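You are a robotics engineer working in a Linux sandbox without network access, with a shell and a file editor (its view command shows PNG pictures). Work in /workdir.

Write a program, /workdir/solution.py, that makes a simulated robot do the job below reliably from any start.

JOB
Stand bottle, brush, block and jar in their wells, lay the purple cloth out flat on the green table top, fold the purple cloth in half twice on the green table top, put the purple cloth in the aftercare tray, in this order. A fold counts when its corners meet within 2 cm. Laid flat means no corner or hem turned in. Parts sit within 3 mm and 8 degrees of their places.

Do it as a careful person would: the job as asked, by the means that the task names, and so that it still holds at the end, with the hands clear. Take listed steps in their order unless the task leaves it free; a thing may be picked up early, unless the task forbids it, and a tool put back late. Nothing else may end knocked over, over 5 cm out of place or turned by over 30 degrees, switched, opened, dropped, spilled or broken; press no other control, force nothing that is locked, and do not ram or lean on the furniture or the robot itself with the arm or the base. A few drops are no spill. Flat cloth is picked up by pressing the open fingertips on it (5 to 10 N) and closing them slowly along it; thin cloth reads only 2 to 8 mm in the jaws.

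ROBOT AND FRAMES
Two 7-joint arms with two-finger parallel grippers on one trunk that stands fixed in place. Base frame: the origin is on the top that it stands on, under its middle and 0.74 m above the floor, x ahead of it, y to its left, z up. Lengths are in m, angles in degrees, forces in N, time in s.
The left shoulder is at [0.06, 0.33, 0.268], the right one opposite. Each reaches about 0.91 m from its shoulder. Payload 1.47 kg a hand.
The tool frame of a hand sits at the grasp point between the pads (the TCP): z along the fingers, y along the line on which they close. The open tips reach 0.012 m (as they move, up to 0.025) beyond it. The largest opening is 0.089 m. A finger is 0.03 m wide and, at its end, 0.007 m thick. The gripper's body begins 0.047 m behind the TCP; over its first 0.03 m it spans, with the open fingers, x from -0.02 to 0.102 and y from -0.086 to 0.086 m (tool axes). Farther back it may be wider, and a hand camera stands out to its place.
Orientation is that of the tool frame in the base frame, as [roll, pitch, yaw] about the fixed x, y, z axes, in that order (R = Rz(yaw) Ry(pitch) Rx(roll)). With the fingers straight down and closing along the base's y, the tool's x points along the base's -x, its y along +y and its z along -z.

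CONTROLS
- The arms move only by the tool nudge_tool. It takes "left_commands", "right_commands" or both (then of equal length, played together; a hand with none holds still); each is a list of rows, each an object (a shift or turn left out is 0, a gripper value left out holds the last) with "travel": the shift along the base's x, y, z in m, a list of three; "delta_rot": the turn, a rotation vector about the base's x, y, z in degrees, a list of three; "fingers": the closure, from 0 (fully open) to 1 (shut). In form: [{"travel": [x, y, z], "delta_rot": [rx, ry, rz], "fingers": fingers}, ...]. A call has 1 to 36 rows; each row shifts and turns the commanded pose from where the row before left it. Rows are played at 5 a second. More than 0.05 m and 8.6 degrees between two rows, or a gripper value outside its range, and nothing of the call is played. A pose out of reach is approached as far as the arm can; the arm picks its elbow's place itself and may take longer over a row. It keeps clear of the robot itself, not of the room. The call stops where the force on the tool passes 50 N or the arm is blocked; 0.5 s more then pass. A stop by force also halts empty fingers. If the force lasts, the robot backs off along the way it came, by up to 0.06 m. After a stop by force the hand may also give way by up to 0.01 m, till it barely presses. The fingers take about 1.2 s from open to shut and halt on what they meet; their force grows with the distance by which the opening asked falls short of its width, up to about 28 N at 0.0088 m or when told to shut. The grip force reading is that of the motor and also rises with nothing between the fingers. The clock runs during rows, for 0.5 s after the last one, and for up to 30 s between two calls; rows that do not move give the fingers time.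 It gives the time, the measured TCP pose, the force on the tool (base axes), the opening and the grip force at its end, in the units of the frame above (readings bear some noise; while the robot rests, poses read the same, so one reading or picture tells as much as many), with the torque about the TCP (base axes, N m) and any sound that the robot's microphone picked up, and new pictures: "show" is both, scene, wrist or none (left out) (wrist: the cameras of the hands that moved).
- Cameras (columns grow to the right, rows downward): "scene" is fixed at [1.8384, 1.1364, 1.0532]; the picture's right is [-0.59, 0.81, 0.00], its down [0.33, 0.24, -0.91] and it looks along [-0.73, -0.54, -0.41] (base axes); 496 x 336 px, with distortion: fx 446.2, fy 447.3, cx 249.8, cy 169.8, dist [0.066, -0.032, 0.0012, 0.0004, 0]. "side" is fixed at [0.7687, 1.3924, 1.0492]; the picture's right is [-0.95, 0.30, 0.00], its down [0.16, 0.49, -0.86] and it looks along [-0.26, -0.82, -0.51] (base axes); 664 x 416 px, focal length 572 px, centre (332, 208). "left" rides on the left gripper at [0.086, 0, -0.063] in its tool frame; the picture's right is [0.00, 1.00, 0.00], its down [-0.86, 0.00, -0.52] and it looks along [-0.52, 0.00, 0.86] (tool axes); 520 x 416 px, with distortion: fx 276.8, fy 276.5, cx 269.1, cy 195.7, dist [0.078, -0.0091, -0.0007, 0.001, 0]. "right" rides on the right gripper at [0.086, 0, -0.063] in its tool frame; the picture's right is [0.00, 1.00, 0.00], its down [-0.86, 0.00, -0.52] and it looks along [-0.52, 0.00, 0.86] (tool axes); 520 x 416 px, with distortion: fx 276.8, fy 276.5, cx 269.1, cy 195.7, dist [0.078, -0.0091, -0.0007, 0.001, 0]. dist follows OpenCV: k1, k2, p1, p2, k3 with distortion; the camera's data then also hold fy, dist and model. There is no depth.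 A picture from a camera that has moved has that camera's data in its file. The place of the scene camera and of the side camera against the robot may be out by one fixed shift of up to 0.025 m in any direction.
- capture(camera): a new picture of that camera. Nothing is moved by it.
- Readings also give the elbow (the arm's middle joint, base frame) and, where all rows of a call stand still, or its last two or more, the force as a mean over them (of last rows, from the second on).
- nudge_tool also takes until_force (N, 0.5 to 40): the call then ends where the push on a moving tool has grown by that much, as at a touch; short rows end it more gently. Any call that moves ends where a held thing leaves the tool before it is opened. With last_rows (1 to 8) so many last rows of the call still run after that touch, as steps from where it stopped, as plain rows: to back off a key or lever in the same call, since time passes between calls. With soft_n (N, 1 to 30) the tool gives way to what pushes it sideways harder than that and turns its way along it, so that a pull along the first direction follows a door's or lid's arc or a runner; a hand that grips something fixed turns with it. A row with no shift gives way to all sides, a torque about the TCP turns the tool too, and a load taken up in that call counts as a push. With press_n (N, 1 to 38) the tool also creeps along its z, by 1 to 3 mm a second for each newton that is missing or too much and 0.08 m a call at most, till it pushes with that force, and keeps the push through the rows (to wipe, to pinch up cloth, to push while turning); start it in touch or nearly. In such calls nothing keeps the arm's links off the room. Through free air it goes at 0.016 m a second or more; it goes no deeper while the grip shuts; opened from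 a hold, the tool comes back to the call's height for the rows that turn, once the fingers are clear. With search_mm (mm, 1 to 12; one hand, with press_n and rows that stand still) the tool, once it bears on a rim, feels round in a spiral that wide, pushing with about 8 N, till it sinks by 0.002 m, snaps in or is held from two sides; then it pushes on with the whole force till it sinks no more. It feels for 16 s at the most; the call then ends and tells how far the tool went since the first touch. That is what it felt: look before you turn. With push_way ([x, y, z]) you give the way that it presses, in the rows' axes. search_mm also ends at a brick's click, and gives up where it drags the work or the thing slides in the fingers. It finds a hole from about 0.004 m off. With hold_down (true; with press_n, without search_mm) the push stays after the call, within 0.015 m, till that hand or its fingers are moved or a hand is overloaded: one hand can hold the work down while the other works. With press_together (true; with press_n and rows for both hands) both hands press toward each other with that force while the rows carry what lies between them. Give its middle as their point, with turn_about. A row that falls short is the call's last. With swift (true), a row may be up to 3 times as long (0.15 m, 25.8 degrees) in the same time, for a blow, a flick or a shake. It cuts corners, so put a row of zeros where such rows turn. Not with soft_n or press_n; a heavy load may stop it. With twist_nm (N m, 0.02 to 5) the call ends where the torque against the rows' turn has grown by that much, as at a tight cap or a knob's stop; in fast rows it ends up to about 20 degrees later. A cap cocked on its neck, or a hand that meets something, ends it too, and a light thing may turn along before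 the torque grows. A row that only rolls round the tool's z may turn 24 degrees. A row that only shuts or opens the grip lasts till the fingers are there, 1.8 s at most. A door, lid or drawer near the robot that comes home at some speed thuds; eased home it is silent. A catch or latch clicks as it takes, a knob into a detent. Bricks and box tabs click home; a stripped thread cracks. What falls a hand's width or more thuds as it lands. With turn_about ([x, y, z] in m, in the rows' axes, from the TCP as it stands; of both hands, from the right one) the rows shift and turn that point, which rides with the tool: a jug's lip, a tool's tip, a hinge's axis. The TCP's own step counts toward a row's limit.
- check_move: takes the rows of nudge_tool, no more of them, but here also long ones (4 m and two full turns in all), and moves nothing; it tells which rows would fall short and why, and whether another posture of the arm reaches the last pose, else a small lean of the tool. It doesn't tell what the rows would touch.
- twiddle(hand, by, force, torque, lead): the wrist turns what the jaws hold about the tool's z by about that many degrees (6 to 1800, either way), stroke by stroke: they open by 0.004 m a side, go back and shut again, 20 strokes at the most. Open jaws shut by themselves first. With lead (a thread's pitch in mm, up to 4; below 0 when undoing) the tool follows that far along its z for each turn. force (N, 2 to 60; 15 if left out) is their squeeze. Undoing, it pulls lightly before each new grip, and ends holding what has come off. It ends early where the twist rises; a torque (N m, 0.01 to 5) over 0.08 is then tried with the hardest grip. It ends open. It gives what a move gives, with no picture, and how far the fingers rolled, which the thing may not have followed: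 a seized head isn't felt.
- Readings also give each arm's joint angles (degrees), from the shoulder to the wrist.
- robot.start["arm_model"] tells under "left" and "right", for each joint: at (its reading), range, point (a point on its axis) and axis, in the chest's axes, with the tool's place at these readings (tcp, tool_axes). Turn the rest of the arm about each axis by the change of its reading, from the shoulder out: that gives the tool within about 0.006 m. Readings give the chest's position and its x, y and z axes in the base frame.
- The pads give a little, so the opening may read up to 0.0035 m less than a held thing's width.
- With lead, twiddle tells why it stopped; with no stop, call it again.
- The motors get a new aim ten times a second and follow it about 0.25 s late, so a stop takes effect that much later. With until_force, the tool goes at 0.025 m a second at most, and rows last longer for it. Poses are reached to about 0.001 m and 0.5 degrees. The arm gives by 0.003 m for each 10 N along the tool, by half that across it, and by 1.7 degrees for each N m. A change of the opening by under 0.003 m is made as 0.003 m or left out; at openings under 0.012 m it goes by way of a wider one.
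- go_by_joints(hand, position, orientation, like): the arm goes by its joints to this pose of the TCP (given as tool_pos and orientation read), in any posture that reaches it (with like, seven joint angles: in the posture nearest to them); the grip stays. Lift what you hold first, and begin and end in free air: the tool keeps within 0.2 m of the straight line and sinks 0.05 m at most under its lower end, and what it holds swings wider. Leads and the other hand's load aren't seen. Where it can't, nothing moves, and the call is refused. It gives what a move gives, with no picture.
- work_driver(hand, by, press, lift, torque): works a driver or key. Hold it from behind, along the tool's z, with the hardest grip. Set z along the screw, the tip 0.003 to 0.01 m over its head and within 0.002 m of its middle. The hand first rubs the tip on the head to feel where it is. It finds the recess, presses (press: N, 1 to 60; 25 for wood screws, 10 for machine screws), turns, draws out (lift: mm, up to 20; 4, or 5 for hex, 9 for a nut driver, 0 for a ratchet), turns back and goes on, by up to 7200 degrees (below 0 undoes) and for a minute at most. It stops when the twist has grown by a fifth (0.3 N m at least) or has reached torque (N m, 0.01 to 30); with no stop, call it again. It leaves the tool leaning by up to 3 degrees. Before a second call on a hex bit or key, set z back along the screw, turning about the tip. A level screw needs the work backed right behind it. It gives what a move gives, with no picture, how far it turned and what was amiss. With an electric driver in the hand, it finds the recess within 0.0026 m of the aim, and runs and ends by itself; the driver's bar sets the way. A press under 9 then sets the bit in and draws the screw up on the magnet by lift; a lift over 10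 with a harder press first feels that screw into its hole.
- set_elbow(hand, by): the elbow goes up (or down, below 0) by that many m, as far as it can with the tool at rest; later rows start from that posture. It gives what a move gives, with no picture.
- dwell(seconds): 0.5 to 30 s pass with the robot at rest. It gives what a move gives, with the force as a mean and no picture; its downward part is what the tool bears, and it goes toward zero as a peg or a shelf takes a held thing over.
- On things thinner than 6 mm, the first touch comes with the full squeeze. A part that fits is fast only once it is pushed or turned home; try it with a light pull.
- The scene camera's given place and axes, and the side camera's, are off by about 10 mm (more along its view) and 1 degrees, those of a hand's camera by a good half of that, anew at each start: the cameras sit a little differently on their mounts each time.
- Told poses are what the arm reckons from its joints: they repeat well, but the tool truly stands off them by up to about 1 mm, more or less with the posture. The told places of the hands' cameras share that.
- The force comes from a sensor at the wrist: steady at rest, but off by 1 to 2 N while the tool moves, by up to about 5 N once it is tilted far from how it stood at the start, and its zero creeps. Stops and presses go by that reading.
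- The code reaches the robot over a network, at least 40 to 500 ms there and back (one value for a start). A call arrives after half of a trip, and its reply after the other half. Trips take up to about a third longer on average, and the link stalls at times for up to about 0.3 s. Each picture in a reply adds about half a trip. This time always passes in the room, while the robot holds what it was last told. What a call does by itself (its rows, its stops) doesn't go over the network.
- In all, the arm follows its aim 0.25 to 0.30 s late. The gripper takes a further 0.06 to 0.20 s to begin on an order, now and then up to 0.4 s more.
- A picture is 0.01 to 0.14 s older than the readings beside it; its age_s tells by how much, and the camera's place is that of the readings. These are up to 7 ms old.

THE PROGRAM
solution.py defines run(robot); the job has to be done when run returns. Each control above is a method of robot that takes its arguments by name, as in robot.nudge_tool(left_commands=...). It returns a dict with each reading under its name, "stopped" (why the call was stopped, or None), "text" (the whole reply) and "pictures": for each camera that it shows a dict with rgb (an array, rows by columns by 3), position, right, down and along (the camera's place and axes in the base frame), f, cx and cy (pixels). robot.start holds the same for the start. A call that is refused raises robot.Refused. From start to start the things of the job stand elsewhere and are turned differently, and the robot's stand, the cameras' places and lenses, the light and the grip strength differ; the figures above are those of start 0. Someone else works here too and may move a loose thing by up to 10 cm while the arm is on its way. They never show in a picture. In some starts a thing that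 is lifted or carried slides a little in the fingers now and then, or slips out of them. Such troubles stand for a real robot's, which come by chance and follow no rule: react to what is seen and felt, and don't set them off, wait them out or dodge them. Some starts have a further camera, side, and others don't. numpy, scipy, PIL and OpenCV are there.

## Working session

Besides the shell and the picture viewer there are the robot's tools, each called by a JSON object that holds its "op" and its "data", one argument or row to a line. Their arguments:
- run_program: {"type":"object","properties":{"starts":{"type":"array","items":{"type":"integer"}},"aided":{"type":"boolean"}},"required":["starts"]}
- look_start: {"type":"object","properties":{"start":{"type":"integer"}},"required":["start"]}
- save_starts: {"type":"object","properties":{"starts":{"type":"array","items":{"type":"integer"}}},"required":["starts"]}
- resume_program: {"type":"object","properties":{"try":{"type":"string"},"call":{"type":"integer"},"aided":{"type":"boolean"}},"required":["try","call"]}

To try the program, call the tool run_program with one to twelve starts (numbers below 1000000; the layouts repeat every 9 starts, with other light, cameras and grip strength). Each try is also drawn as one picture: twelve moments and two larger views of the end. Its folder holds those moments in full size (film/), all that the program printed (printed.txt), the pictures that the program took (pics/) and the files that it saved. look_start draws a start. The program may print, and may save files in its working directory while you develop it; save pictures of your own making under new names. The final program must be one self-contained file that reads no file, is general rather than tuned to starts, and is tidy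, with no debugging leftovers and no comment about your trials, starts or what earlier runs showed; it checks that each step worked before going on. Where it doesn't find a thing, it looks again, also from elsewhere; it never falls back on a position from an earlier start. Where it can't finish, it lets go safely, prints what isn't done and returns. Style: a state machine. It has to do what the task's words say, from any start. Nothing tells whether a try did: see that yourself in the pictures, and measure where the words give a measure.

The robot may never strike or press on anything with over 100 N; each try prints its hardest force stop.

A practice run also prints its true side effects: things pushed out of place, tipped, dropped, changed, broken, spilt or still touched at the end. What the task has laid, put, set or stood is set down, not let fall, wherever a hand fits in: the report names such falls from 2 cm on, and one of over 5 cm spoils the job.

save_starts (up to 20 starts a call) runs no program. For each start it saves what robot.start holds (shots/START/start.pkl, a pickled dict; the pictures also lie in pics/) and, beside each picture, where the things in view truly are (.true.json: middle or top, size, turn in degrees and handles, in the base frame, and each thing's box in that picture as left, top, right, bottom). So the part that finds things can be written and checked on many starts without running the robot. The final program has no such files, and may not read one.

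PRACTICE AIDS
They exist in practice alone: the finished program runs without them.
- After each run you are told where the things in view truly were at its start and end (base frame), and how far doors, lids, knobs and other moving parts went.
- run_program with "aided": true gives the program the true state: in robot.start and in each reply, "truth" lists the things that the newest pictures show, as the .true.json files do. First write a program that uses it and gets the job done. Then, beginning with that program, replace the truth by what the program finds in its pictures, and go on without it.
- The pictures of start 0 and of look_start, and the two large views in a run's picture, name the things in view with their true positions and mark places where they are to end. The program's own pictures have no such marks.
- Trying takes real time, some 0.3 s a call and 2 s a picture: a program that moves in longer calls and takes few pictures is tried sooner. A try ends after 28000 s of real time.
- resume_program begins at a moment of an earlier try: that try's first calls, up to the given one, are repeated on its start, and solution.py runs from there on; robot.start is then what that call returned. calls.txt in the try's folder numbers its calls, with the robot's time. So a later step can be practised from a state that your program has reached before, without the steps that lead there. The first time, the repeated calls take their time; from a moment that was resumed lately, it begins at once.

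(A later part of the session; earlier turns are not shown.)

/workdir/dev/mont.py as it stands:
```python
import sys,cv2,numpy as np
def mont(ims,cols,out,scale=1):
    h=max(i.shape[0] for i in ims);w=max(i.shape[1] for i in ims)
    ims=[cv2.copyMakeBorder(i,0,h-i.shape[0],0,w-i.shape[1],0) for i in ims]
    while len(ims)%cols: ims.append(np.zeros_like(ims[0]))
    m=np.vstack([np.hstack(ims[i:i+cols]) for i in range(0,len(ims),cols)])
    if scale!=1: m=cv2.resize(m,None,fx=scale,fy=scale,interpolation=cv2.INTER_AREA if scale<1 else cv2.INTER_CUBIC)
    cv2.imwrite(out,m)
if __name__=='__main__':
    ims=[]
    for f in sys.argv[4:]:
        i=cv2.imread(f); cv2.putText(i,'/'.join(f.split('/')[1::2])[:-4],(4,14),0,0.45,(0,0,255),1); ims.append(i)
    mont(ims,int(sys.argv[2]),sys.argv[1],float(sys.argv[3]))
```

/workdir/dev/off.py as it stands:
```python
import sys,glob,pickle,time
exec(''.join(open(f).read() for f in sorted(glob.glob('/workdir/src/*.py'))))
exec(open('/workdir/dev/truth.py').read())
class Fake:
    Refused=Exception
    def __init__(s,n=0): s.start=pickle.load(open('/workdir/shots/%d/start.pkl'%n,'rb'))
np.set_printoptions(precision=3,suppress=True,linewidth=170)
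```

```bash
cd /workdir && cat src/b_arm.py && cat dev/fault.py dev/j.sh dev/sum.py && ls dev && python3 dev/sum.py 108 | cut -c1-900
```

```text
# ---------------------------------------------------------------- the arms' shape and joints

# The things on the table to the left, and the sign that stands at its back.
NEXT_TABLE = (Box(Pose(np.array([0.2, 0.9, 0.0]), np.eye(3)), (0.8, 1.0, 0.12)),
              Box(Pose(np.array([-0.1, 1.0, 0.0]), np.eye(3)), (0.3, 1.0, 0.34)))


def tip_reach(opening):
    """How far the fingertips stand beyond the TCP; the linkage swings on an arc."""
    return np.sqrt(0.0547 ** 2 - (opening / 2 - 0.0095) ** 2) - 0.030


def block_points(xs, ys, zs):
    return np.array(list(itertools.product(xs, ys, zs)), float)


def finger_points(opening):
    """Points on the fingers, in the tool frame."""
    half, tip = opening / 2, tip_reach(opening)
    across = np.linspace(-0.015, 0.015, 5)
    one = np.vstack([
        block_points(across, (half, half + 0.007), (tip,)),
        block_points(across, (half, half + 0.014), tip - np.array([0.01, 0.02, 0.03, 0.04]))])
    return np.vstack([one, one * (1, -1, 1)])


def housing_points(opening):
    """Points on the knuckles, the gripper's body and its camera, in the tool frame."""
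    half, tip = opening / 2, tip_reach(opening)
    knuckle = np.linspace((0, half + 0.018, tip - 0.045), (0, 0.056 + 0.7 * half, tip - 0.075), 4)
    knuckles = [(knuckle + (x, 0, 0)) * (1, side, 1) for x in (-0.01, 0.01) for side in (-1, 1)]
    return np.vstack(knuckles + [
        block_points((-0.027, 0, 0.027), np.linspace(-0.052, 0.052, 6), (-0.047,)),
        block_points((-0.035, 0.035), (-0.05, 0, 0.05), (-0.09, -0.14)),
        block_points((-0.058,), (-0.018, 0, 0.018), (-0.08, -0.125)),
        block_points((0.075, 0.093), (-0.02, 0, 0.02), (-0.055,)),
        block_points((0.11,), (-0.02, 0, 0.02), (-0.08,))])


def hand_clearance(poses, opening, obstacles):
    """The least gap between the hand at these poses and the obstacles, table and side wall."""
    fingers = np.vstack([pose.apply(finger_points(opening)) for pose in poses])
    housing = np.vstack([pose.apply(housing_points(opening)) for pose in poses])
    points = np.vstack([fingers, housing])
    gaps = [housing[:, 2].min(), points[:, 1].min() - SIDE_WALL_Y]
    return min(gaps + [box.distance(points).min() for box in obstacles])


class Arm:
    """Forward and inverse kinematics and clearances; all methods take batches of postures."""

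    RADII = np.array([0.07, 0.07, 0.07, 0.08, 0.05, 0.055, 0.05, 0.05, 0.055, 0.045, 0.045, 0.045,
                      0.055, 0.045, 0.03, 0.02, 0.02, 0.025])
    HAND_BALLS = np.array([[0, 0, -0.11], [0, 0, -0.05], [0.09, 0, -0.075],
                           [0, 0.055, -0.055], [0, -0.055, -0.055], [0, 0, 0]])
    FOREARM = 6

    def __init__(self, model, chest):
        self.rest = np.array(model["at"], float)
        self.range = np.array(model["range"], float)
        self.points = chest.apply(model["point"])
        self.axes = unit(np.array(model["axis"], float) @ chest.R.T)
        tool = Rotation.from_matrix(np.array(model["tool_axes"], float).T).as_matrix()
        self.tool = chest @ Pose(np.array(model["tcp"], float), tool)
        self.cross = np.array([np.cross(np.eye(3), axis) for axis in self.axes])
        self.shoulder = self.points[0]

    def forward(self, q):
        """TCP positions, tool axes, and each joint's point and axis."""
        angles = np.radians(q - self.rest)[..., None, None]
        R, t = np.tile(np.eye(3), (len(q), 1, 1)), np.zeros((len(q), 3))
        points, axes = [], []
        for i, K in enumerate(self.cross):
            points.append(R @ self.points[i] + t)
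            axes.append(R @ self.axes[i])
            R = R @ (np.eye(3) + np.sin(angles[:, i]) * K + (1 - np.cos(angles[:, i])) * (K @ K))
            t = points[-1] - R @ self.points[i]
        return R @ self.tool.p + t, R @ self.tool.R, np.stack(points, 1), np.stack(axes, 1)

    def step(self, q, goal):
        """The least joint motion toward the goal, and how far off the goal was."""
        p, R, points, axes = self.forward(q)
        twist = Rotation.from_matrix(goal.R @ R.transpose(0, 2, 1)).as_rotvec()
        error = np.concatenate([goal.p - p, twist], 1)
        J = np.concatenate([np.cross(axes, p[:, None] - points), axes], 2)
        gram = J.transpose(0, 2, 1) @ J + 1e-5 * np.eye(6)
        dq = np.degrees(J @ np.linalg.solve(gram, error[..., None]))[..., 0]
        dq *= np.minimum(1, 25 / np.maximum(np.abs(dq).max(1, keepdims=True), 1e-9))
        return q + dq, np.linalg.norm(error, axis=1)

    def follow(self, q, poses):
        """The postures that the controller passes along the poses, and which paths hold."""
        path, held = [q], np.ones(len(q), bool)
        for pose in poses:
            for _ in range(3):
                q, error = self.step(q, pose)
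            held &= (error < 0.002) & (np.abs(q - path[-1]).max(1) < 25)
            path.append(q)
        return np.stack(path, 1), held

    def postures(self, goal, count=120):
        """A spread of postures that reach the goal, with the wrist bent either way."""
        low, high = np.array([[-120, -70, -120, 60, -170, -90, -170],
                              [120, 70, 120, 175, 170, 120, 170]])
        q = np.random.default_rng(0).uniform(low, high, (count, 7))
        for _ in range(40):
            q, error = self.step(q, goal)
        q = wrap(q[error < 1e-4] - self.range.mean(1)) + self.range.mean(1)
        return q[(self.slack(q) > 0) & (np.abs(q[:, 5]) > 10)]

    def agility(self, q):
        """The Jacobian's least singular value; near zero the joints must race to follow."""
        p, _, points, axes = self.forward(q)
        J = np.concatenate([np.cross(axes, p[:, None] - points), 0.3 * axes], 2)
        return np.sqrt(np.abs(np.linalg.eigvalsh(J.transpose(0, 2, 1) @ J)[:, 0]))

    def slack(self, q):
        return np.minimum(q - self.range[:, 0], self.range[:, 1] - q).min(-1)

    def balls(self, q):
        """Centres of the balls (radii in RADII) that cover the arm from shoulder to fingertips."""
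        p, R, points, axes = self.forward(q)
        shoulder, upper, elbow, wrist, flange = (points[:, i] for i in (0, 2, 3, 4, 6))
        reach = np.sum((wrist - elbow) * axes[:, 4], 1, keepdims=True) * axes[:, 4]
        arm = [shoulder, (shoulder + upper) / 2, (upper + elbow) / 2, elbow, elbow - 0.075 * axes[:, 3],
               wrist - 0.8 * reach, wrist - 0.5 * reach, wrist - 0.25 * reach, wrist,
               wrist + 0.05 * axes[:, 5], flange - 0.07 * R[:, :, 2], flange]
        hand = p[:, None] + self.HAND_BALLS @ R.transpose(0, 2, 1)
        return np.concatenate([np.stack(arm, 1), hand], 1)

    def gap(self, q, other=None):
        """The least gap to walls, mast, the next table's things, own column and the other arm's balls.

        The hand's own gap to the side wall and to things on the table is left to hand_clearance.
        """
        c, r = self.balls(q), self.RADII
        links = slice(0, len(r) - len(self.HAND_BALLS))
        far = slice(self.FOREARM + 1, None)
        own = c[:, far] - self.shoulder
        gaps = [c[..., 0] - r - BACK_WALL_X,
                c[:, links, 1] - r[links] - SIDE_WALL_Y,
                c[:, links, 2] - r[links] - 0.055,
                np.linalg.norm(c[..., :2], axis=-1) - r - MAST_RADIUS + 0.03,
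                np.linalg.norm(own, axis=-1) - r[far] - r[0],
                np.linalg.norm(np.where(UP, np.maximum(own, 0), own), axis=-1) - r[far] - COLUMN_RADIUS]
        gaps += [box.distance(c) - r for box in NEXT_TABLE]
        if other is not None:
            gaps.append((np.linalg.norm(c[:, :, None] - other, axis=-1) - r[:, None] - r).min(2))
        return np.concatenate(gaps, 1).min(1)

    def margin(self, q, other=None):
        """The gap, or less where a joint nears its end or would race; 5 degrees count as 1 cm."""
        flat = q.reshape(-1, 7)
        degrees = np.min([self.slack(flat), 90 - np.abs(flat[:, 1]), flat[:, 3] - 25], 0)
        least = np.min([self.gap(flat, other), 0.002 * degrees, 0.7 * (self.agility(flat) - 0.015)], 0)
        return least.reshape(q.shape[:-1])

    def air(self, q, other):
        """The gap, for postures in which the hand is to be above everything on the table."""
        p, R = self.forward(q)[:2]
        hand = p[:, None] + housing_points(MAX_OPENING)[::3] @ R.transpose(0, 2, 1)
        tips = p[:, None] + finger_points(MAX_OPENING)[::5] @ R.transpose(0, 2, 1)
        lowest = np.concatenate([hand, tips], 1).min(1)
        return np.min([self.gap(q, other), lowest[:, 2] - 0.105, lowest[:, 1] - SIDE_WALL_Y - 0.005], 0)

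    def route(self, start, goal, other, rng, direct=True):
        """Postures between which straight joint motions lead through free air to the goal, if any."""
        ends = self.air(np.array([start, goal]), other)

        def free(a, b):
            a, b = np.broadcast_arrays(np.atleast_2d(a), np.atleast_2d(b))
            good = np.ones(len(a), bool)
            for count in (4, int(np.abs(b - a).max(initial=0) / 5) + 2):
                q = np.linspace(a[good], b[good], count + 2)[1:-1].reshape(-1, 7)
                if len(q):
                    needed = np.min([room - 0.003 + 4e-4 * np.abs(q - end).max(1)
                                     for room, end in zip(ends, (start, goal))], 0)
                    good[good] = (self.air(q, other) > np.minimum(needed, 0.018)).reshape(count, -1).all(0)
            return good

        if direct and free(start, goal)[0]:
            return [goal]
        from_start, to_goal = [[start]], [[goal]]
        for spread in (15, 25, 35, 45, 45, 45):
            q = start + rng.uniform(size=(1500, 7)) * (goal - start) + rng.normal(0, spread, (1500, 7))
            q = q[(self.slack(q) > 3) & (self.air(q, other) > 0.02)][:150]
            for tree in (from_start, to_goal):
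                tips = np.array([branch[-1] for branch in tree])
                nearest = np.linalg.norm(q[:, None] - tips, axis=-1).argmin(1)
                for parents in (0 * nearest, nearest):
                    tree += [tree[parents[i]] + [q[i]] for i in np.flatnonzero(free(tips[parents], q))]
            routes = [a + b[-2::-1] for a in from_start for b in to_goal if np.array_equal(a[-1], b[-1])]
            if routes:
                return min(routes, key=lambda r: np.linalg.norm(np.diff(r, axis=0), axis=1).sum())[1:]
        return []

    def hops(self, a, b):
        """A straight joint motion, cut into pieces in which the tool hardly strays or dips."""
        p = self.forward(np.linspace(a, b, 15))[0]
        stray = np.linalg.norm(p - np.linspace(p[0], p[-1], 15), axis=1).max()
        if stray < 0.12 and p[:, 2].min() > min(p[0, 2], p[-1, 2]) - 0.02:
            return [b]
        return self.hops(a, (a + b) / 2) + self.hops((a + b) / 2, b)


# injects one lost grip: PAR['faults'] = {start: (STATE, hand, share of the first carry)} or by start number
import os,re,random
_S=int(re.search(r'start(\d+)',os.getcwd())[1]);_r=random.Random(_S)
_K=PAR['kinds'];FAULT=[_K[_S%len(_K)],None,_r.uniform(0.35,0.95)]
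FAULT[1]={'STOW_CLOTH':'right','DRAW_CLOTH':'left'}.get(FAULT[0]) or _r.choice(HANDS)
_play2=Rig.play
def play(self,rows,**o):
    st,h,sh=FAULT
    if st==self.robot.tag and h in rows and len(rows[h])>14 and self.asked[h]<0.001 and self.opening(h)>0.001:
        k=int(sh*(len(rows[h])-8));rows[h][k]=dict(rows[h][k],fingers=0.8);rows[h][k+6]=dict(rows[h][k+6],fingers=1.0)
        log('> FAULT',st,h,k,len(rows[h]));FAULT[0]=None
    return _play2(self,rows,**o)
Rig.play=play
#!/bin/bash
cd /workdir; echo "PAR=dict($1)" > tmp/par.py; shift; python3 dev/build.py tmp/par.py dev/log.py dev/truth.py dev/trace.py "$@"; python3 -c "import ast;ast.parse(open('solution.py').read())"
# sum.py RUN : one line a start: states (short), troubles, final corner spread
import sys,glob,re
S=dict(SURVEY='S',FIND_PARTS='f',REACH_PART='r',GRIP_PART='g',CARRY_PART='',SEAT_PART='s',CHECK_PART='',PUT_BACK_PART='B',SET_DOWN_PART='d',FIND_CLOTH='.',MAKE_ROOM='M',DRAW_CLOTH='D',LAY_FLAT='L',PULL_BACK='P',FOLD_ONCE='1',FOLD_TWICE='2',STOW_CLOTH='T',CHECK_TRAY='c',SHIFT_CLOTH='h',LET_GO='',SHAKE_OUT='K',FINISH='!')
for r in sorted(glob.glob('/workdir/runs/%s_*'%sys.argv[1])):
    L=open(r+'/log.txt').read().split('\n');o='';tr=[];last=''
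    for l in L:
        if l.startswith('STATE'):
            s=l.split()[1]
            if s in('FOLD_TWICE','STOW_CLOTH','FINISH') and last:
                C=eval(last[last.index('[['):last.index(']]')+2]);d=eval(last.split('dist ')[1].split(' {')[0])
                o+='(%d)'%(max(d[2],d[3]) if s=='FOLD_TWICE' and d[2]<100 else max(d) if s!='FOLD_TWICE' else max(d[0],d[5]));last=''
            o+=S.get(s,'<'+s+'>')
        elif l.startswith('> TRUE cloth [['): last=l
        elif re.match(r'> [A-Z_]+:',l) or 'Error' in l: tr.append(l[2:100]);o+='X'
    print(r.split('/')[-1],'L%d'%(int(r.split('start')[1])%9),o)
    for t in dict.fromkeys(tr): print('     ',tr.count(t),'x',t)
b.sh
base0.py
build.py
c.sh
cam0.py
cl.py
clothlib.py
crop.py
curl.py
data.py
drop.py
evalp.py
f1.py
f2.py
fault.py
fm.py
fp.py
g.sh
geo.py
j.sh
kin0.py
last.sh
log.py
looks.py
mont.py
multi.sh
off.py
oh.py
pk.py
prep.py
rec.py
rl.py
sheet.py
split.py
sub.py
sum.py
sw.py
sw1.py
t_c1.py
t_c2.py
t_c3.py
t_c4.py
t_c5.py
t_c6.py
t_c7.py
t_d1.py
t_d2.py
t_d3.py
t_d4.py
t_e1.py
t_e2.py
t_f1.py
t_f2.py
t_f3.py
t_f4.py
t_f5.py
t_f6.py
t_g1.py
t_g2.py
t_h1.py
t_k1.py
t_l1.py
t_l2.py
t_m1.py
t_n1.py
t_n2.py
t_n3.py
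t_p1.py
t_parts.py
t_s1.py
t_w1.py
tints.py
tm.py
trace.py
truth.py
zoom.py
108_start110 L2 Srgsrgsrgsrgsf.MD.L.P.1.h.(6)2.h.(108)Tc(105)!
108_start117 L0 Srgsrgsrgsrgsf.MDX.MD.L.LX.L.P.L.P.1.h.(15)2.h.(17)Tc(20)!
      1 x DRAW_CLOTH: the fingers have not caught the cloth
      1 x LAY_FLAT: the fingers have not caught the cloth
108_start118 L1 SrgsrgsrgsXfXfXfXfXfXfXfXfX!
      1 x SEAT_PART: stopped in row 2 (right hand): the arm was blocked (arm near the robot's body); the com
      1 x FIND_PARTS: stopped in row 5 (right hand): the arm was blocked (arm near the robot's body); the co
      3 x FIND_PARTS: stopped in row 2 (right hand): the arm was blocked (arm near the robot's body); the co
      4 x FIND_PARTS: stopped in row 1 (right hand): the arm was blocked (arm near the robot's body); the co
108_start119 L2 Srgsrgsrgsrgsf.MD.L.P.1.h.(8)2.h.(16)Tc(19)!
108_start120 L3 Srgsrgsrgsrgsf.MD.L.L.X.X.X.X.X.X.X.X(212)!
      8 x FIND_CLOTH: the cloth is not to be seen
108_start121 L4 Srgsrgsrgsrgsf.MD.L.P.1.L.X.X.X.X.X.X.X.X(225)!
      8 x FIND_CLOTH: the cloth is not to be seen
108_start122 L5 Srgsrgsrgsrgsf.MD.L.P.1.h.(6)2.h.(108)Tc(110)!
108_start123 L6 Srgsrgsrgsrgsf.M.MD.L.L.X.X.X.X.X.X.X.X(285)!
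      8 x FIND_CLOTH: the cloth is not to be seen
108_start124 L7 SrgsrgsrgsrgXfrgsf.MD.L.P.1.h.(8)2.h.(13)Tch.c(15)!
      1 x CARRY_PART: stopped in row 6 (right hand): the held thing left the tool; the commanded pose is now
108_start125 L8 Srgsrgsrgsrgsf.M.MD.LD.L.P.1.h.(8)2.h.(13)Tc(13)!
108_start126 L0 Srgsrgsrgsrgsf.MD.L.L.X.X.X.X.X.X.X.X(377)!
      8 x FIND_CLOTH: the cloth is not to be seen
108_start127 L1 SfrgsrgsrgsrgsXf.MD.L.P.1.L.X.X.X.X.X.X.X.X(259)!
      1 x SEAT_PART: the arm fell short
      8 x FIND_CLOTH: the cloth is not to be seen
```

```bash
cd /workdir && cat src/g_plan.py src/l_scene.py
```

```text
# ---------------------------------------------------------------- planning a part's transfer

@dataclass(frozen=True, eq=False)
class Transfer:
    """How the right hand takes a part from `pick` to `place`."""
    pick: Pose
    place: Pose
    grasp: Pose
    width: float
    into_well: bool
    way: list = field(default_factory=list)
    posture: np.ndarray = None

    @property
    def hover(self):
        return self.pick.raised(max(0.065, 0.115 - self.pick.p[2]))


def pad_point(width):
    return (tip_reach(width) - 0.008) * UP


def grasp_on(part, yaw, tilt):
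    """The hand's pose on an upright part, in the part's frame, and the part's width there."""
    R = hand_axes(yaw, tilt)
    width = part.size[1] if abs(R[1, 1]) > 0.5 else part.size[0]
    lowest, pad = (finger_points(width) @ R.T)[:, 2].min(), R @ pad_point(width)
    return Pose(np.array([-pad[0], -pad[1], part.grip_from - lowest]), R), width


def carrying_way(start, end, grasp, part, width, obstacles):
    """Waypoints from above one place to above another: low where there is room, else over the top."""
    def raised_to(pose, foot_z):
        return pose.raised(foot_z - (pose @ grasp.inverse()).apply(part.corners)[:, 2].min())

    def room(way):
        poses = sample_path(way)
        load = np.vstack([(pose @ grasp.inverse()).apply(part.corners) for pose in poses])
        return min([hand_clearance(poses, width, obstacles)] + [b.distance(load).min() for b in obstacles])

    first, last = raised_to(start, 0.04), raised_to(end, 0.04)
    enough = min(0.01, room([first, first]) - 0.001, room([last, last]) - 0.001)
    middle = first.toward(last, 0.5)
    ways = [[first, last]] + [[first, middle.shifted(reach * heading(angle)), last]
                              for reach in (0.05, 0.1) for angle in range(0, 360, 45)]
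    over = [raised_to(start, 0.095), raised_to(end, 0.095)]
    return next((way for way in ways if room(way) > enough), [first, *over, last])


def stands(pose):
    return pose.R[2, 2] > 0.98


def gap_round(pose, opening, obstacles):
    return hand_clearance([pose, pose.raised(0.03)], opening, obstacles)


def seating_options(part, pose, goal, obstacles):
    """Transfers of a standing part into its well, each with its cost."""
    if part.round:
        facings = [Pose(pose.p, turn(UP, spin) @ goal.R) for spin in (0, -20, 20, -45, 45, -70, 70, -90, 90)]
    else:
        facings = [pose, pose @ Pose(0 * UP, turn(UP, 180))]
    for yaw, tilt in itertools.product(range(0, 360, 15 if part.round else 90), (0, -15, 15, -30, 30, 42)):
        grasp, width = grasp_on(part, yaw, tilt)
        place_gap = gap_round(goal @ grasp, width + 0.008, obstacles)
        for facing in facings if place_gap > 0.002 else ():
            pick_gap = gap_round(facing @ grasp, width + 0.016, obstacles)
            if pick_gap > 0.002:
                cost = (abs(tilt + 3) / 30 + np.linalg.norm(facing.turn_to(goal)) / 120 + abs(wrap(yaw - 240)) / 400
                        + 60 * max(0, 0.014 - pick_gap) + 150 * max(0, 0.012 - place_gap))
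                yield cost, Transfer(facing @ grasp, goal @ grasp, grasp, width, True)


def grips_on(part, pose):
    """Hand poses that shut on the part, in whatever attitude it is, along a level line; with its width there."""
    axis = pose.R[:, 2]
    if not part.round:
        lines = list(zip(pose.R.T, part.size))
    elif stands(pose):
        lines = [(heading(angle), part.size[0]) for angle in range(0, 180, 30)]
    else:
        lines = [(unit(np.cross(axis, UP)), part.size[0]), (axis, part.size[2])]
    for (line, width), side, tilt, along in itertools.product(
            lines, (1, -1), (0, 25, -25, 48, 56), (0, 0.012, -0.012)):
        if abs(line[2]) < 0.6:
            y = side * line
            z = turn(y, tilt) @ unit(y * y[2] - UP)
            R = np.column_stack([np.cross(y, z), y, z])
            pick = Pose(part.middle(pose) + along * np.cross(y, np.cross(axis, y)) - R @ pad_point(width), R)
            yield pick.raised(max(0, 0.002 - pick.apply(finger_points(width))[:, 2].min())), width


def tipped(R, axis, to):
    """The axes R, turned the shortest way so that `axis` comes to point along `to`."""
    return Rotation.align_vectors([to], [axis])[0].as_matrix() @ R


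def resting_places(part, pose, spot):
    """Poses on the table at the spot, with their costs: upright, or else lying with its top turned from the arm."""
    def resting(R):
        middle = R @ (part.size[2] / 2 * UP)
        return Pose(spot - at_height(middle, (part.corners @ R.T)[:, 2].min()), R)

    upright = tipped(pose.R, pose.R[:, 2], UP)
    yield from ((0, resting(turn(UP, yaw) @ upright)) for yaw in range(0, 360, 30))
    if not part.round:
        yield from ((0, resting(turn(UP, yaw) @ tipped(pose.R, pose.R[:, 2], -UP))) for yaw in range(0, 360, 30))
    if not stands(pose):
        across = pose.R[:, np.abs(pose.R[2, :2]).argmin()]
        level = tipped(pose.R, across, unit(across * (1, 1, 0)))
        level = tipped(level, level[:, 2], unit(level[:, 2] * (1, 1, 0)))
        for angle in range(-90, 91, 30):
            yield 4 + abs(angle) / 30, resting(turn(UP, 20 + angle - bearing(level[:, 2])) @ level)


def staging_options(part, pose, obstacles):
    """Transfers of a part that has fallen, or stands hemmed in, to a free spot on the table."""
    spots = block_points(np.arange(0.26, 0.47, 0.02), np.arange(-0.26, 0.01, 0.02), (0,))
    room = np.min([box.distance(spots) for box in obstacles], 0)
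    spot = spots[(np.minimum(room, 0.1) - 0.2 * np.linalg.norm(spots - (0.38, -0.14, 0), axis=1)).argmax()]
    goals = list(resting_places(part, pose, spot))
    for pick, width in grips_on(part, pose):
        shutting = [hand_clearance([pick], width + play, obstacles) + 0.002 for play in (0.008, 0.001)]
        pick_gap = min(gap_round(pick, min(width + 0.016, MAX_OPENING), obstacles), *shutting)
        grasp = pose.inverse() @ pick
        off_centre = np.linalg.norm(pick.apply(pad_point(width)) - part.middle(pose))
        for cost, goal in goals if pick_gap > 0.001 else ():
            place = goal @ grasp
            if place.R[2, 2] < -0.5 and abs(place.R[2, 1]) < 0.3 and place.apply(finger_points(width))[:, 2].min() > 0:
                place_gap = gap_round(place, width + 0.012, obstacles)
                if place_gap > 0.003:
                    yield (cost + 40 * off_centre + 20 * width + np.linalg.norm(pick.turn_to(place)) / 120
                           + 100 * max(0, 0.008 - pick_gap) + 60 * max(0, 0.015 - place_gap),
                           Transfer(pick, place, grasp, width, False))


def plan_transfer(rig, part, pose, goal, obstacles, failed):
    """Choose a grasp and an arm posture that take the part to its well or, failing that, to a better place.

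    Grasps like the `failed` ones come last.
    """
    def like_failed(pick):
        return sum(np.linalg.norm(pick.p - old.p) < 0.02 and np.linalg.norm(pick.turn_to(old)) < 25 for old in failed)

    seating = seating_options(part, pose, goal, obstacles) if stands(pose) else ()
    for options in (seating, staging_options(part, pose, obstacles)):
        plan = choose_transfer(rig, part, [(cost + 2 * like_failed(o.pick), o) for cost, o in options], obstacles)
        if plan:
            return plan
    raise Trouble(f"no clear way to move the {part.name}")


def choose_transfer(rig, part, options, obstacles):
    """The cheapest option that the arm can carry out with a margin."""
    arm, known, best = rig.arms["right"], {}, (np.inf, None)

    def margin_at(pose):
        key = (*pose.p.round(3), *pose.R.round(1).ravel())
        if key not in known:
            known[key] = np.max(arm.margin(arm.postures(pose, 60)), initial=-1.0)
        return known[key]

    for cost, option in sorted(options, key=rating):
        if cost > best[0] - 0.3:
            break
        if any(cost + tightness(margin_at(pose)) > best[0] - 0.3 for pose in (option.place, option.pick)):
            continue
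        way = carrying_way(option.pick, option.place, option.grasp, part, option.width, obstacles)
        above = option.hover.raised(max(0, rig.HIGH - option.hover.p[2]))
        posture, margin = rig.best_posture(
            "right", [above, option.pick, *way, option.place, option.place.raised(0.1)])
        if cost + tightness(margin) < best[0]:
            best = cost + tightness(margin), replace(option, way=way, posture=posture)
    return best[1]


def tightness(margin):
    return np.inf if margin < 0.002 else 100 * max(0.0, 0.025 - margin)


# ---------------------------------------------------------------- what stands where

class Scene:
    """Where the trays and the parts were last seen."""

    def __init__(self):
        self.tray = self.board = None
        self.edge = TABLE_X[1]
        self.loose = {}
        self.seated = set()

    def parts(self):
        return {**self.loose, **{part: part.seat(self.tray) for part in self.seated}}

    def obstacles(self, but=None):
        boxes = Tray.boxes(self.tray) if self.tray else []
        boxes += [Box(self.board, WoodenTray.size)] if self.board else []
        return boxes + [part.box(pose) for part, pose in self.parts().items() if part is not but]

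    def in_compartment(self, points, play):
        return np.abs(self.tray.local(points)[:, :2] - (Tray.compartment_x, 0)).max() < 0.092 + play

    def clear_of_parts(self, views, but=None, also=()):
        bodies = [pose.apply(part.corners) for part, pose in self.parts().items() if part is not but]
        return [view.without(bodies + list(also)) for view in views]

    def of_held(self, view, part):
        """The view as it shows a part in the hand: only parts that stand before it hide it."""
        def away(pose):
            return np.linalg.norm((pose.p - view.pose.p)[:2])

        return view.between_fingers().without([pose.apply(other.corners) for other, pose in self.parts().items()
                                               if other is not part and away(pose) < away(view.tool)])

    def update_tray(self, views, also=()):
        """Refit the aftercare tray, or find it anew; say whether it was seen."""
        clear = self.clear_of_parts(views, also=also)
        fit = fit_outline(clear, Tray, self.tray, reaches=(10, 6, 3, 2))
        at_any_depth = fit_outline(clear, Tray, fit.pose, (0.002, 0.002, 0.002, 0, 0, 1), (3, 2))
        if not (max(fit.support, at_any_depth.support) > 0.6 and fit.count > 50):
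            pose, match = Tray.search(views)
            fit = match > 0.5 and fit_outline(views, Tray, pose, reaches=(12, 8, 5, 3, 2))
            if not (fit and fit.support > 0.6 and fit.count > 120):
                return False
        self.tray = fit.pose
        return True

    def update_board(self, views):
        pose, match = WoodenTray.search(views)
        fit = match > 0.7 and fit_outline(views, WoodenTray, pose, reaches=(10, 6, 3, 2))
        if fit and fit.support > 0.75 and fit.count > 80:
            self.board = fit.pose

    def update_edge(self, views):
        fit = fit_outline(views, TableEdge, Pose(np.array([self.edge, -0.13, 0]), np.eye(3)),
                          (0.01, 0, 0, 0, 0, 0), (16, 8, 4, 2))
        print('edge', fit.support, fit.count, fit.pose.p[0])
        if fit.support > 0.7 and fit.count > 25:
            self.edge = fit.pose.p[0]

    def sits_in_well(self, views, part):
        """Whether the views show the part standing on the floor of its well."""
        seat, proud = part.seat(self.tray), Tray.insert_top
        fit = fit_outline(views, Portion(part, low=(-1, -1, proud)), seat, (0.002, 0.002, 0.003, 0, 0, 2), (4, 3, 2))
        match = part.skin.above(proud).match(views, seat.p[None], seat.R[None], unseen=0.5)[0]
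        print('sits', part.name, round(fit.support, 2), round(match, 2), (fit.pose.p - seat.p).round(4))
        convincing = min(match, fit.support) > 0.4 and (part in self.seated or match + fit.support > 1.3)
        return convincing and (np.abs(fit.pose.p - seat.p) < (0.005, 0.005, 0.011)).all()

    def find_part(self, views, part):
        """Look for a loose part where it was, standing, lying and leaning; note and return its pose."""
        others = [pose.apply(other.corners) for other, pose in self.parts().items() if other is not part]
        views = [view.without(others + [self.board.apply(WoodenTray.body)]) for view in views]

        def over(low, high, half):
            middle, reach = ((low + high) / 2, 0), ((high - low) / 2, half)
            return lambda p: (np.abs(self.tray.local(p)[:, :2] - middle) < reach).all(1)

        floors = ((0.0, lambda p: over_table(p) & ~over(-0.115, 0.115, 0.085)(p)),
                  (Tray.floor, over(-0.065, 0.13, 0.1)), (Tray.insert_top, over(-0.145, -0.045, 0.11)))
        best = max(part.rated(views, self.loose.get(part), -0.1), part.search(views, *floors[0]), key=rating)
        if best[0] < 1.5:
            found = [part.search(views, *floor) for floor in floors[1:]]
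            found += [part.search(views, *floor, lying=True) for floor in floors]
            best = max(best, *found, key=rating)
        if best[0] < 1.65 and len(views) > 1 and not (best[0] > 1.4 and stands(best[1])):
            merit, pose = part.search_leaning(views)
            if pose and min(box.distance(pose.apply(part.corners)).min() for box in self.obstacles(part)) < 0.01:
                best = max(best, (merit, pose), key=rating)
        print('found', part.name, best[0], best[1] and (part.middle(best[1]), best[1].R[:, 2]))
        if best[1]:
            self.loose[part] = best[1]
        return best[1]

    def update_wells(self, views):
        self.seated = {part for part in PARTS if self.sits_in_well(views, part)}
        self.loose = {}

    def find_parts(self, views):
        """Find the loose parts, those of unique colour first; return the ones not seen."""
        self.loose = {}
        bottle, brush, block, jar = PARTS
        return [part for part in (bottle, block, jar, brush)
                if part not in self.seated and not self.find_part(views, part)]

    def well_in_view(self, view, part, held):
        """The part's seat, by the edges round its well, where the camera's errors are the held part's."""
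        middle = np.array([Tray.wells_x, part.well_y, Tray.insert_top])
        views = self.clear_of_parts([view], also=[held.apply(part.corners)])
        near = Portion(Tray, middle - (0.04, 0.05, 0.01), middle + (0.04, 0.05, 0.002))
        fit = fit_outline(views, near, self.tray, (0.001, 0.001, 0, 0, 0, 0), (3, 2))
        print('well', round(fit.support, 2), fit.count, fit.pose.p - self.tray.p)
        return part.seat(fit.pose if fit.support > 0.6 else self.tray)


def pose_in_hand(view, part, expected):
    """The held part's pose in the tool frame, free to have slid or turned between the pads."""
    level = hand_axes(bearing(view.tool.R[:, 1]) - 90)
    fits = [fit_outline([view], part, view.tool @ expected,
                        (0.003, 0.0005, 0.006, 0, 4, 0), reaches, level)
            for reaches in ((6, 4, 2), (30, 20, 12, 7, 4, 2))]
    print('in hand', [round(fit.support, 2) for fit in fits])
    best = fits[1] if fits[1].support > fits[0].support + 0.1 else fits[0]
    return view.tool.inverse() @ best.pose if best.support > 0.62 else expected


def foot_in_view(view, part, expected):
    """The held part's pose, shifted sideways till its foot lies on the picture's edges."""
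    fit = fit_outline([view], Portion(part, high=(1, 1, 0.02)), expected,
                      (0.0015, 0.0015, 0, 0, 0, 0), (6, 4, 2))
    print('foot', round(fit.support, 2), fit.count, fit.pose.p - expected.p)
    return fit.pose if fit.support > 0.6 else expected
```

```bash
cd /workdir && sed -n '/STATE CHECK_PART/,$p' runs/108_start118/log.txt | awk 'NR>28' | cut -c1-330 | sed -n '1,75p'; cat dev/log.py | head -60
```

```text
> TRUE brush err of held-seat (mm) [-0.6  1.6  0.2]
> step [-0.0011 -0.0005 -0.0322] [-0.     -0.     -0.1354]
  #43 103s nudge  r p[0.1945, -0.3962, 0.0958] F[0.3, -0.2, 0.4] w0.0211 q[6, -20, 3, 165, 158, -40, 117]  
  #44 104s nudge {'until_force': 5} r p[0.195, -0.3962, 0.0889] F[0.1, -0.1, 0.4] w0.0211 q[5, -19, 4, 166, 157, -38, 118] STOP stopped in row 5 (right hand): the force on the tool changed by as much as was asked 
  #45 124s nudge {'press_n': 6, 'search_mm': 4, 'push_way': [0, 0, -1]} r p[0.194, -0.3962, 0.0675] F[1.6, -1.0, 4.3] w0.0211 q[4, -15, 7, 168, 155, -32, 124]  
  #46 126s nudge  r p[0.194, -0.3962, 0.0676] F[0.0, 0.2, 0.5] w0.0294 q[4, -15, 7, 168, 155, -32, 124]  
  #47 128s nudge  r p[0.1933, -0.396, 0.136] F[-0.1, 0.1, 0.5] w0.0294 q[6, -28, 0, 162, 160, -49, 110]  
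STATE CHECK_PART 128.3 n 47
  #48 capture right CHECK_PART
> sits brush 0.87 0.9 [-0.0003  0.0021  0.0008]
STATE REACH_PART 128.3 n 48
  check every row is in reach
  #50 131s nudge  r p[0.1934, -0.3965, 0.1686] F[-0.1, -0.2, 0.2] w0.0294 q[6, -32, -1, 159, 161, -56, 107]  
  #51 133s go_by  r p[0.3912, -0.4394, 0.3663] F[1.2, 1.0, 1.3] w0.0294 q[-22, -23, 43, 142, 115, -59, 89]  
  #52 135s go_by  r p[0.548, -0.1895, 0.5159] F[-0.3, 2.1, 2.6] w0.0294 q[-54, -16, 90, 126, 69, -59, 72]  
  #53 138s go_by  r p[0.4813, 0.0964, 0.5261] F[-1.4, 1.6, 1.9] w0.0294 q[-75, -32, 90, 120, -27, -69, 78]  
  #54 140s go_by  r p[0.4137, -0.1678, 0.1706] F[-0.6, 0.6, 0.5] w0.0294 q[-98, -58, 86, 112, -121, -82, 91]  
  #55 142s nudge  r p[0.4139, -0.1663, 0.1191] F[-0.3, 0.2, 0.3] w0.0797 q[-99, -60, 91, 116, -117, -76, 89]  
  #56 capture right REACH_PART
> found block 1.805673831170295 (array([ 0.4144, -0.1668,  0.03  ]), array([0., 0., 1.]))
STATE GRIP_PART 141.9 n 56
  #57 144s nudge  r p[0.414, -0.1663, 0.1193] F[-0.2, 0.3, 0.3] w0.0454 q[-99, -60, 91, 116, -117, -76, 89]  
  #58 148s nudge {'until_force': 6} r p[0.4143, -0.166, 0.0551] F[-0.3, -0.3, 0.4] w0.0454 q[-102, -63, 99, 119, -110, -70, 86]  
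  #59 151s nudge  r p[0.4143, -0.166, 0.055] F[-0.2, -0.1, 0.8] w0.0301 q[-102, -63, 99, 119, -110, -70, 86]  
  #60 capture right GRIP_PART
> foot 0.87 45 [-0.0005 -0.0008  0.    ]
> in hand [0.77, 0.77]
STATE CARRY_PART 150.6 n 60
  #61 153s nudge  r p[0.4139, -0.1664, 0.0949] F[-0.7, -0.1, 0.0] w0.0301 q[-100, -61, 94, 117, -114, -74, 88]  
  #62 156s nudge  r p[0.195, -0.3642, 0.0912] F[-0.2, 0.1, -0.1] w0.0301 q[-58, -27, 31, 164, -159, -41, 45]  
STATE SEAT_PART 156.5 n 62
  #63 capture right SEAT_PART
> in hand [0.86, 0.86]
> slide [ 0.001  -0.     -0.0004] [ 0.     -0.3736  0.0013]
> foot 1.0 44 [0.0001 0.0006 0.    ]
> well 0.94 140 [-0.      0.0001  0.    ]
> TRUE block err of held-seat (mm) [ 0.3 -0.8 -0.2]
> step [-0.0005  0.0006 -0.0318] [-0.     -0.     -0.1281]
  #64 158s nudge  r p[0.1946, -0.3635, 0.0871] F[-0.4, 0.1, 0.0] w0.0301 q[-58, -26, 32, 165, -159, -40, 45]  
  #65 161s nudge {'until_force': 5} r p[0.1948, -0.3634, 0.0589] F[-0.2, 0.0, 0.8] w0.0301 q[-60, -19, 35, 166, -159, -32, 46] STOP stopped in row 10 (right hand): the force on the tool changed by as much as was asked 
  #66 162s nudge  r p[0.1948, -0.3634, 0.0589] F[-0.4, 0.2, 0.4] w0.0381 q[-60, -19, 35, 166, -159, -32, 46]  
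  #67 163s nudge  r p[0.1946, -0.3631, 0.0599] F[-0.3, -0.1, 0.0] w0.0381 q[-60, -20, 35, 166, -159, -32, 46] STOP stopped in row 2 (right hand): the arm was blocked (arm near the robot's body) 
> SEAT_PART: stopped in row 2 (right hand): the arm was blocked (arm near the robot's body); the commanded pose is now the measured one
STATE LET_GO 163.3 n 67
  check every row is in reach
  #69 166s nudge  r p[0.1947, -0.3633, 0.17] F[-0.4, 0.1, 0.1] w0.0381 q[-49, -37, 21, 157, -166, -58, 51]  
STATE FIND_PARTS 165.5 n 69
  #70 168s nudge  r p[0.2257, -0.3675, 0.1859] F[6.7, -1.4, 0.6] w0.0877 q[-58, -31, 33, 149, -164, -61, 69] STOP stopped in row 5 (right hand): the arm was blocked (arm near the robot's body) 
> FIND_PARTS: stopped in row 5 (right hand): the arm was blocked (arm near the robot's body); the commanded pose is now the measured one
STATE LET_GO 167.5 n 70
STATE FIND_PARTS 167.5 n 70
  #71 169s nudge  r p[0.2266, -0.3683, 0.1863] F[0.6, 0.0, 0.3] w0.0883 q[-59, -31, 34, 149, -164, -61, 70] STOP stopped in row 2 (right hand): the arm was blocked (arm near the robot's body) 
> FIND_PARTS: stopped in row 2 (right hand): the arm was blocked (arm near the robot's body); the commanded pose is now the measured one
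STATE LET_GO 168.6 n 71
STATE FIND_PARTS 168.6 n 71
  #72 170s nudge  r p[0.227, -0.3683, 0.186] F[-0.2, -0.2, 0.3] w0.0883 q[-59, -31, 34, 148, -164, -61, 71] STOP stopped in row 2 (right hand): the arm was blocked (arm near the robot's body) 
> FIND_PARTS: stopped in row 2 (right hand): the arm was blocked (arm near the robot's body); the commanded pose is now the measured one
STATE LET_GO 169.6 n 72
STATE FIND_PARTS 169.6 n 72
  #73 171s nudge  r p[0.228, -0.3684, 0.1866] F[0.0, -0.2, -0.1] w0.0883 q[-59, -31, 34, 148, -164, -61, 71] STOP stopped in row 2 (right hand): the arm was blocked (arm near the robot's body) 
> FIND_PARTS: stopped in row 2 (right hand): the arm was blocked (arm near the robot's body); the commanded pose is now the measured one
STATE LET_GO 170.6 n 73
STATE FIND_PARTS 170.6 n 73
  #74 172s nudge  r p[0.228, -0.3684, 0.1866] F[0.0, -0.4, 0.4] w0.0883 q[-59, -31, 34, 148, -164, -61, 71] STOP stopped in row 1 (right hand): the arm was blocked (arm near the robot's body) 
> FIND_PARTS: stopped in row 1 (right hand): the arm was blocked (arm near the robot's body); the commanded pose is now the measured one
STATE LET_GO 171.5 n 74
STATE FIND_PARTS 171.5 n 74
  #75 172s nudge  r p[0.228, -0.3684, 0.1866] F[0.1, -0.2, 0.3] w0.0883 q[-59, -31, 34, 148, -164, -61, 71] STOP stopped in row 1 (right hand): the arm was blocked (arm near the robot's body) 
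> FIND_PARTS: stopped in row 1 (right hand): the arm was blocked (arm near the robot's body); the commanded pose is now the measured one
STATE LET_GO 172.4 n 75
STATE FIND_PARTS 172.4 n 75
  #76 173s nudge  r p[0.228, -0.3684, 0.1866] F[0.2, 0.0, 0.2] w0.0883 q[-59, -31, 34, 148, -164, -61, 71] STOP stopped in row 1 (right hand): the arm was blocked (arm near the robot's body) 
> FIND_PARTS: stopped in row 1 (right hand): the arm was blocked (arm near the robot's body); the commanded pose is now the measured one
STATE LET_GO 173.3 n 76
STATE FIND_PARTS 173.3 n 76
import pickle,time,sys
LOG=open('log.txt','w')
def log(*a):
    LOG.write(" ".join(map(str,a))+"\n");LOG.flush()
class Logged:
    def __init__(s,robot):
        s._r=robot;s.start=dict(robot.start);s.Refused=robot.Refused;s.truth=robot.start.get('truth');s.n=0;s.last=robot.start;s.tag=''
        if 'arm_model' not in s.start or 'left' not in s.start['pictures'] or 'right' not in s.start['pictures']:
            s.start['pictures']={h:robot.capture(camera=h)['pictures'][h] for h in HANDS}
            s.start['arm_model']=pickle.load(open('/workdir/shots/0/start.pkl','rb'))['arm_model']
    def __getattr__(s,name):
        def call(**k):
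            s.n+=1
            try: r=getattr(s._r,name)(**k)
            except s.Refused as e:
                log('  REFUSED',name,e,{a:np.round(b,3).tolist() for a,b in k.items() if a in('position','like')}); raise
            s.truth=r.get('truth') or s.truth
            if 'time_s' in r: s.last=r
            if name=='capture':
                pickle.dump(dict(pic=r['pictures'][k['camera']],cam=k['camera'],truth=s.truth,last={a:b for a,b in s.last.items() if a not in('pictures','text')},tag=s.tag,n=s.n),open('v%03d_%s.pkl'%(s.n,k['camera']),'wb'))
                log('  #%d capture'%s.n,k['camera'],s.tag)
            elif name=='check_move': log('  check',r['text'][:300])
            else:
                hs=[k['hand']] if 'hand' in k else [h for h in HANDS if h+'_commands' in k]
                o={a:b for a,b in k.items() if a not in('left_commands','right_commands','position','orientation','hand','like')}
                log('  #%d %.0fs %s'%(s.n,r['time_s'],name[:5]),o or '',*['%s p%s F%s w%.4f q%s'%(h[0],r[h+'_tool_pos'],r[h+'_force'],r[h+'_grip_width'],[round(x) for x in r[h+'_joint angles']]) for h in hs],('STOP '+r['stopped'].split(';')[0]) if r['stopped'] else '',r['text'].split('time_s')[0].strip() if not r['stopped'] else '',*[l for l in r['text'].split('\n') if 'sound' in l or 'heard' in l])
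            return r
        return call
```

```bash
cd /workdir && ls runs/108_start118/ | head -40; ls runs/108_start118/film | head -20; cat dev/data.py; grep -h "blocked" runs/*/log.txt | grep -v "^>" | cut -c1-200 | wc -l;  grep -l "blocked" runs/*/log.txt
```

```text
calls.txt
film
film.png
log.txt
pics
printed.txt
solution.py
v002_left.pkl
v006_left.pkl
v008_right.pkl
v012_right.pkl
v017_right.pkl
v021_right.pkl
v024_right.pkl
v029_right.pkl
v035_right.pkl
v039_right.pkl
v042_right.pkl
v048_right.pkl
v056_right.pkl
v060_right.pkl
v063_right.pkl
00_0s.png
01_13s.png
02_19s.png
03_48s.png
04_62s.png
05_80s.png
06_86s.png
07_101s.png
08_131s.png
09_148s.png
10_157s.png
11_174s.png
exec(open('/workdir/dev/off.py').read())
sys.path.insert(0,'/workdir/dev')
from mont import mont
def load(f,cams):
    v=pickle.load(open(f,'rb'));h=v['cam'];r=v['last']
    tool=Pose(np.array(r[h+'_tool_pos'],float),Rotation.from_euler('xyz',r[h+'_orientation'],degrees=True).as_matrix())
    cams.setdefault(h,None)
    if cams[h] is None: cams[h]=Camera(v['pic'],tool)
    w=View(v['pic'],cams[h],tool,r[h+'_grip_width']);w.truth=v['truth'];w.hand=h;w.tag=v['tag'];w.n=v['n'];w.file=f
    return w
def views_of(run,cams=None,skip=0,only=None):
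    cams={} if cams is None else cams
    F=[f for f in sorted(glob.glob('/workdir/runs/%s/v*.pkl'%run)) if f.endswith(('left.pkl','right.pkl'))][skip:]
    return [load(f,cams) for f in F if only is None or int(f.split('/v')[-1].split('_')[0]) in only]
def labim(v):
    C={TABLE:(0,110,0),PALE:(230,230,230),DARK:(70,70,70),PURPLE:(200,0,160),PINK:(180,130,255),WOOD:(30,100,170),GOLD:(0,230,255),TEAL:(200,200,0),BLUE:(255,80,0),HIDDEN:(0,0,0)}
    im=np.zeros(v.rgb.shape,np.uint8)
    for k,c in C.items(): im[v.labels==k]=c
    return im
def bgr(v): return np.ascontiguousarray(v.rgb[...,::-1])
def draw(v,thing,pose,im=None,col=(0,0,255),S=1):
    if im is None: im=cv2.resize(bgr(v),None,fx=S,fy=S,interpolation=cv2.INTER_CUBIC)
    for pts,px,n,c in thing.outline(v,pose):
        for p in px: cv2.circle(im,tuple(((p+0.5)*S-0.5).round().astype(int)),0 if S<3 else 1,col,-1)
    return im
def perr(pose,truth,per=360): return np.r_[(pose.p-truth.p)[:2]*1000,wrap(bearing(pose.R[:,0])-bearing(truth.R[:,0]),per)].round(1)
def calibrated(run,only=None,hand='right'):
    cams={}
    V=views_of(run,cams,only=only and set(only)|set(range(0,14)))
    S=[v for v in V if v.hand==hand and v.tag=='SURVEY'][:2]
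    thing=Tray if hand=='right' else WoodenTray
    pose,m=thing.search(S);fit=fit_outline(S,thing,pose,reaches=(24,16,10,6,4,3,2),calibrate=True)
    return {v.n:v for v in V},fit
def draw_borne(v,thing,pose,im,S=2,reach=3):
    for pts,px,n,c in thing.outline(v,pose):
        off,st=find_edges(v,px,n,reach,c)
        for p,o,s in zip(px,off,st):
            col=(0,200,0) if abs(o)<1.2 and s>0.025 else (0,0,255) if s>0.025 else (255,0,0)
            cv2.circle(im,tuple(((p+0.5)*S-0.5).round().astype(int)),1,col,-1)
    return im
def big(v,S=2): return cv2.resize(bgr(v),None,fx=S,fy=S,interpolation=cv2.INTER_CUBIC)
def draw_patch(v,c,S=2,z=0.002):
    im=big(v,S)
    for p in v.project(c.outline+z*UP)[::2]: cv2.circle(im,tuple(((p+0.5)*S-0.5).round().astype(int)),1,(0,0,255),-1)
    for p in v.project(c.corners+z*UP): cv2.circle(im,tuple(((p+0.5)*S-0.5).round().astype(int)),6,(0,255,255),1)
    return im
def job_at(run,n=None,hand='right'):
    """A Job whose rig stands as at capture n of the run, with the true trays."""
    F=sorted(glob.glob('/workdir/runs/%s/v*.pkl'%run))
    f=F[-1] if n is None else [f for f in F if int(f.split('/v')[-1].split('_')[0])==n][0]
    d=pickle.load(open(f,'rb'));j=Job(Fake(0));j.rig.reading=d['last'];j.rig.aim={h:j.rig.pose(h) for h in HANDS}
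    for g in F[:F.index(f)+1]:
        T=pickle.load(open(g,'rb'))['truth'] or []
        j.scene.tray=tr_pose(T,'aftercare tray') or j.scene.tray
        for t in T:
            if 'tray' in t['name'] and t['name']!='aftercare tray' and 'centre' in t: j.scene.board=tr_pose(T,t['name'])
    j.scene.seated=set(PARTS);j.scene.edge=0.544
    j.view=load(f,{});j.cloth=Patch.seen_in(j.view)
    return j
46
runs/048_start0/log.txt
runs/049_start3/log.txt
runs/052_start12/log.txt
runs/052_start14/log.txt
runs/052_start15/log.txt
runs/052_start16/log.txt
runs/062_start28/log.txt
runs/075_start3/log.txt
runs/108_start118/log.txt
```

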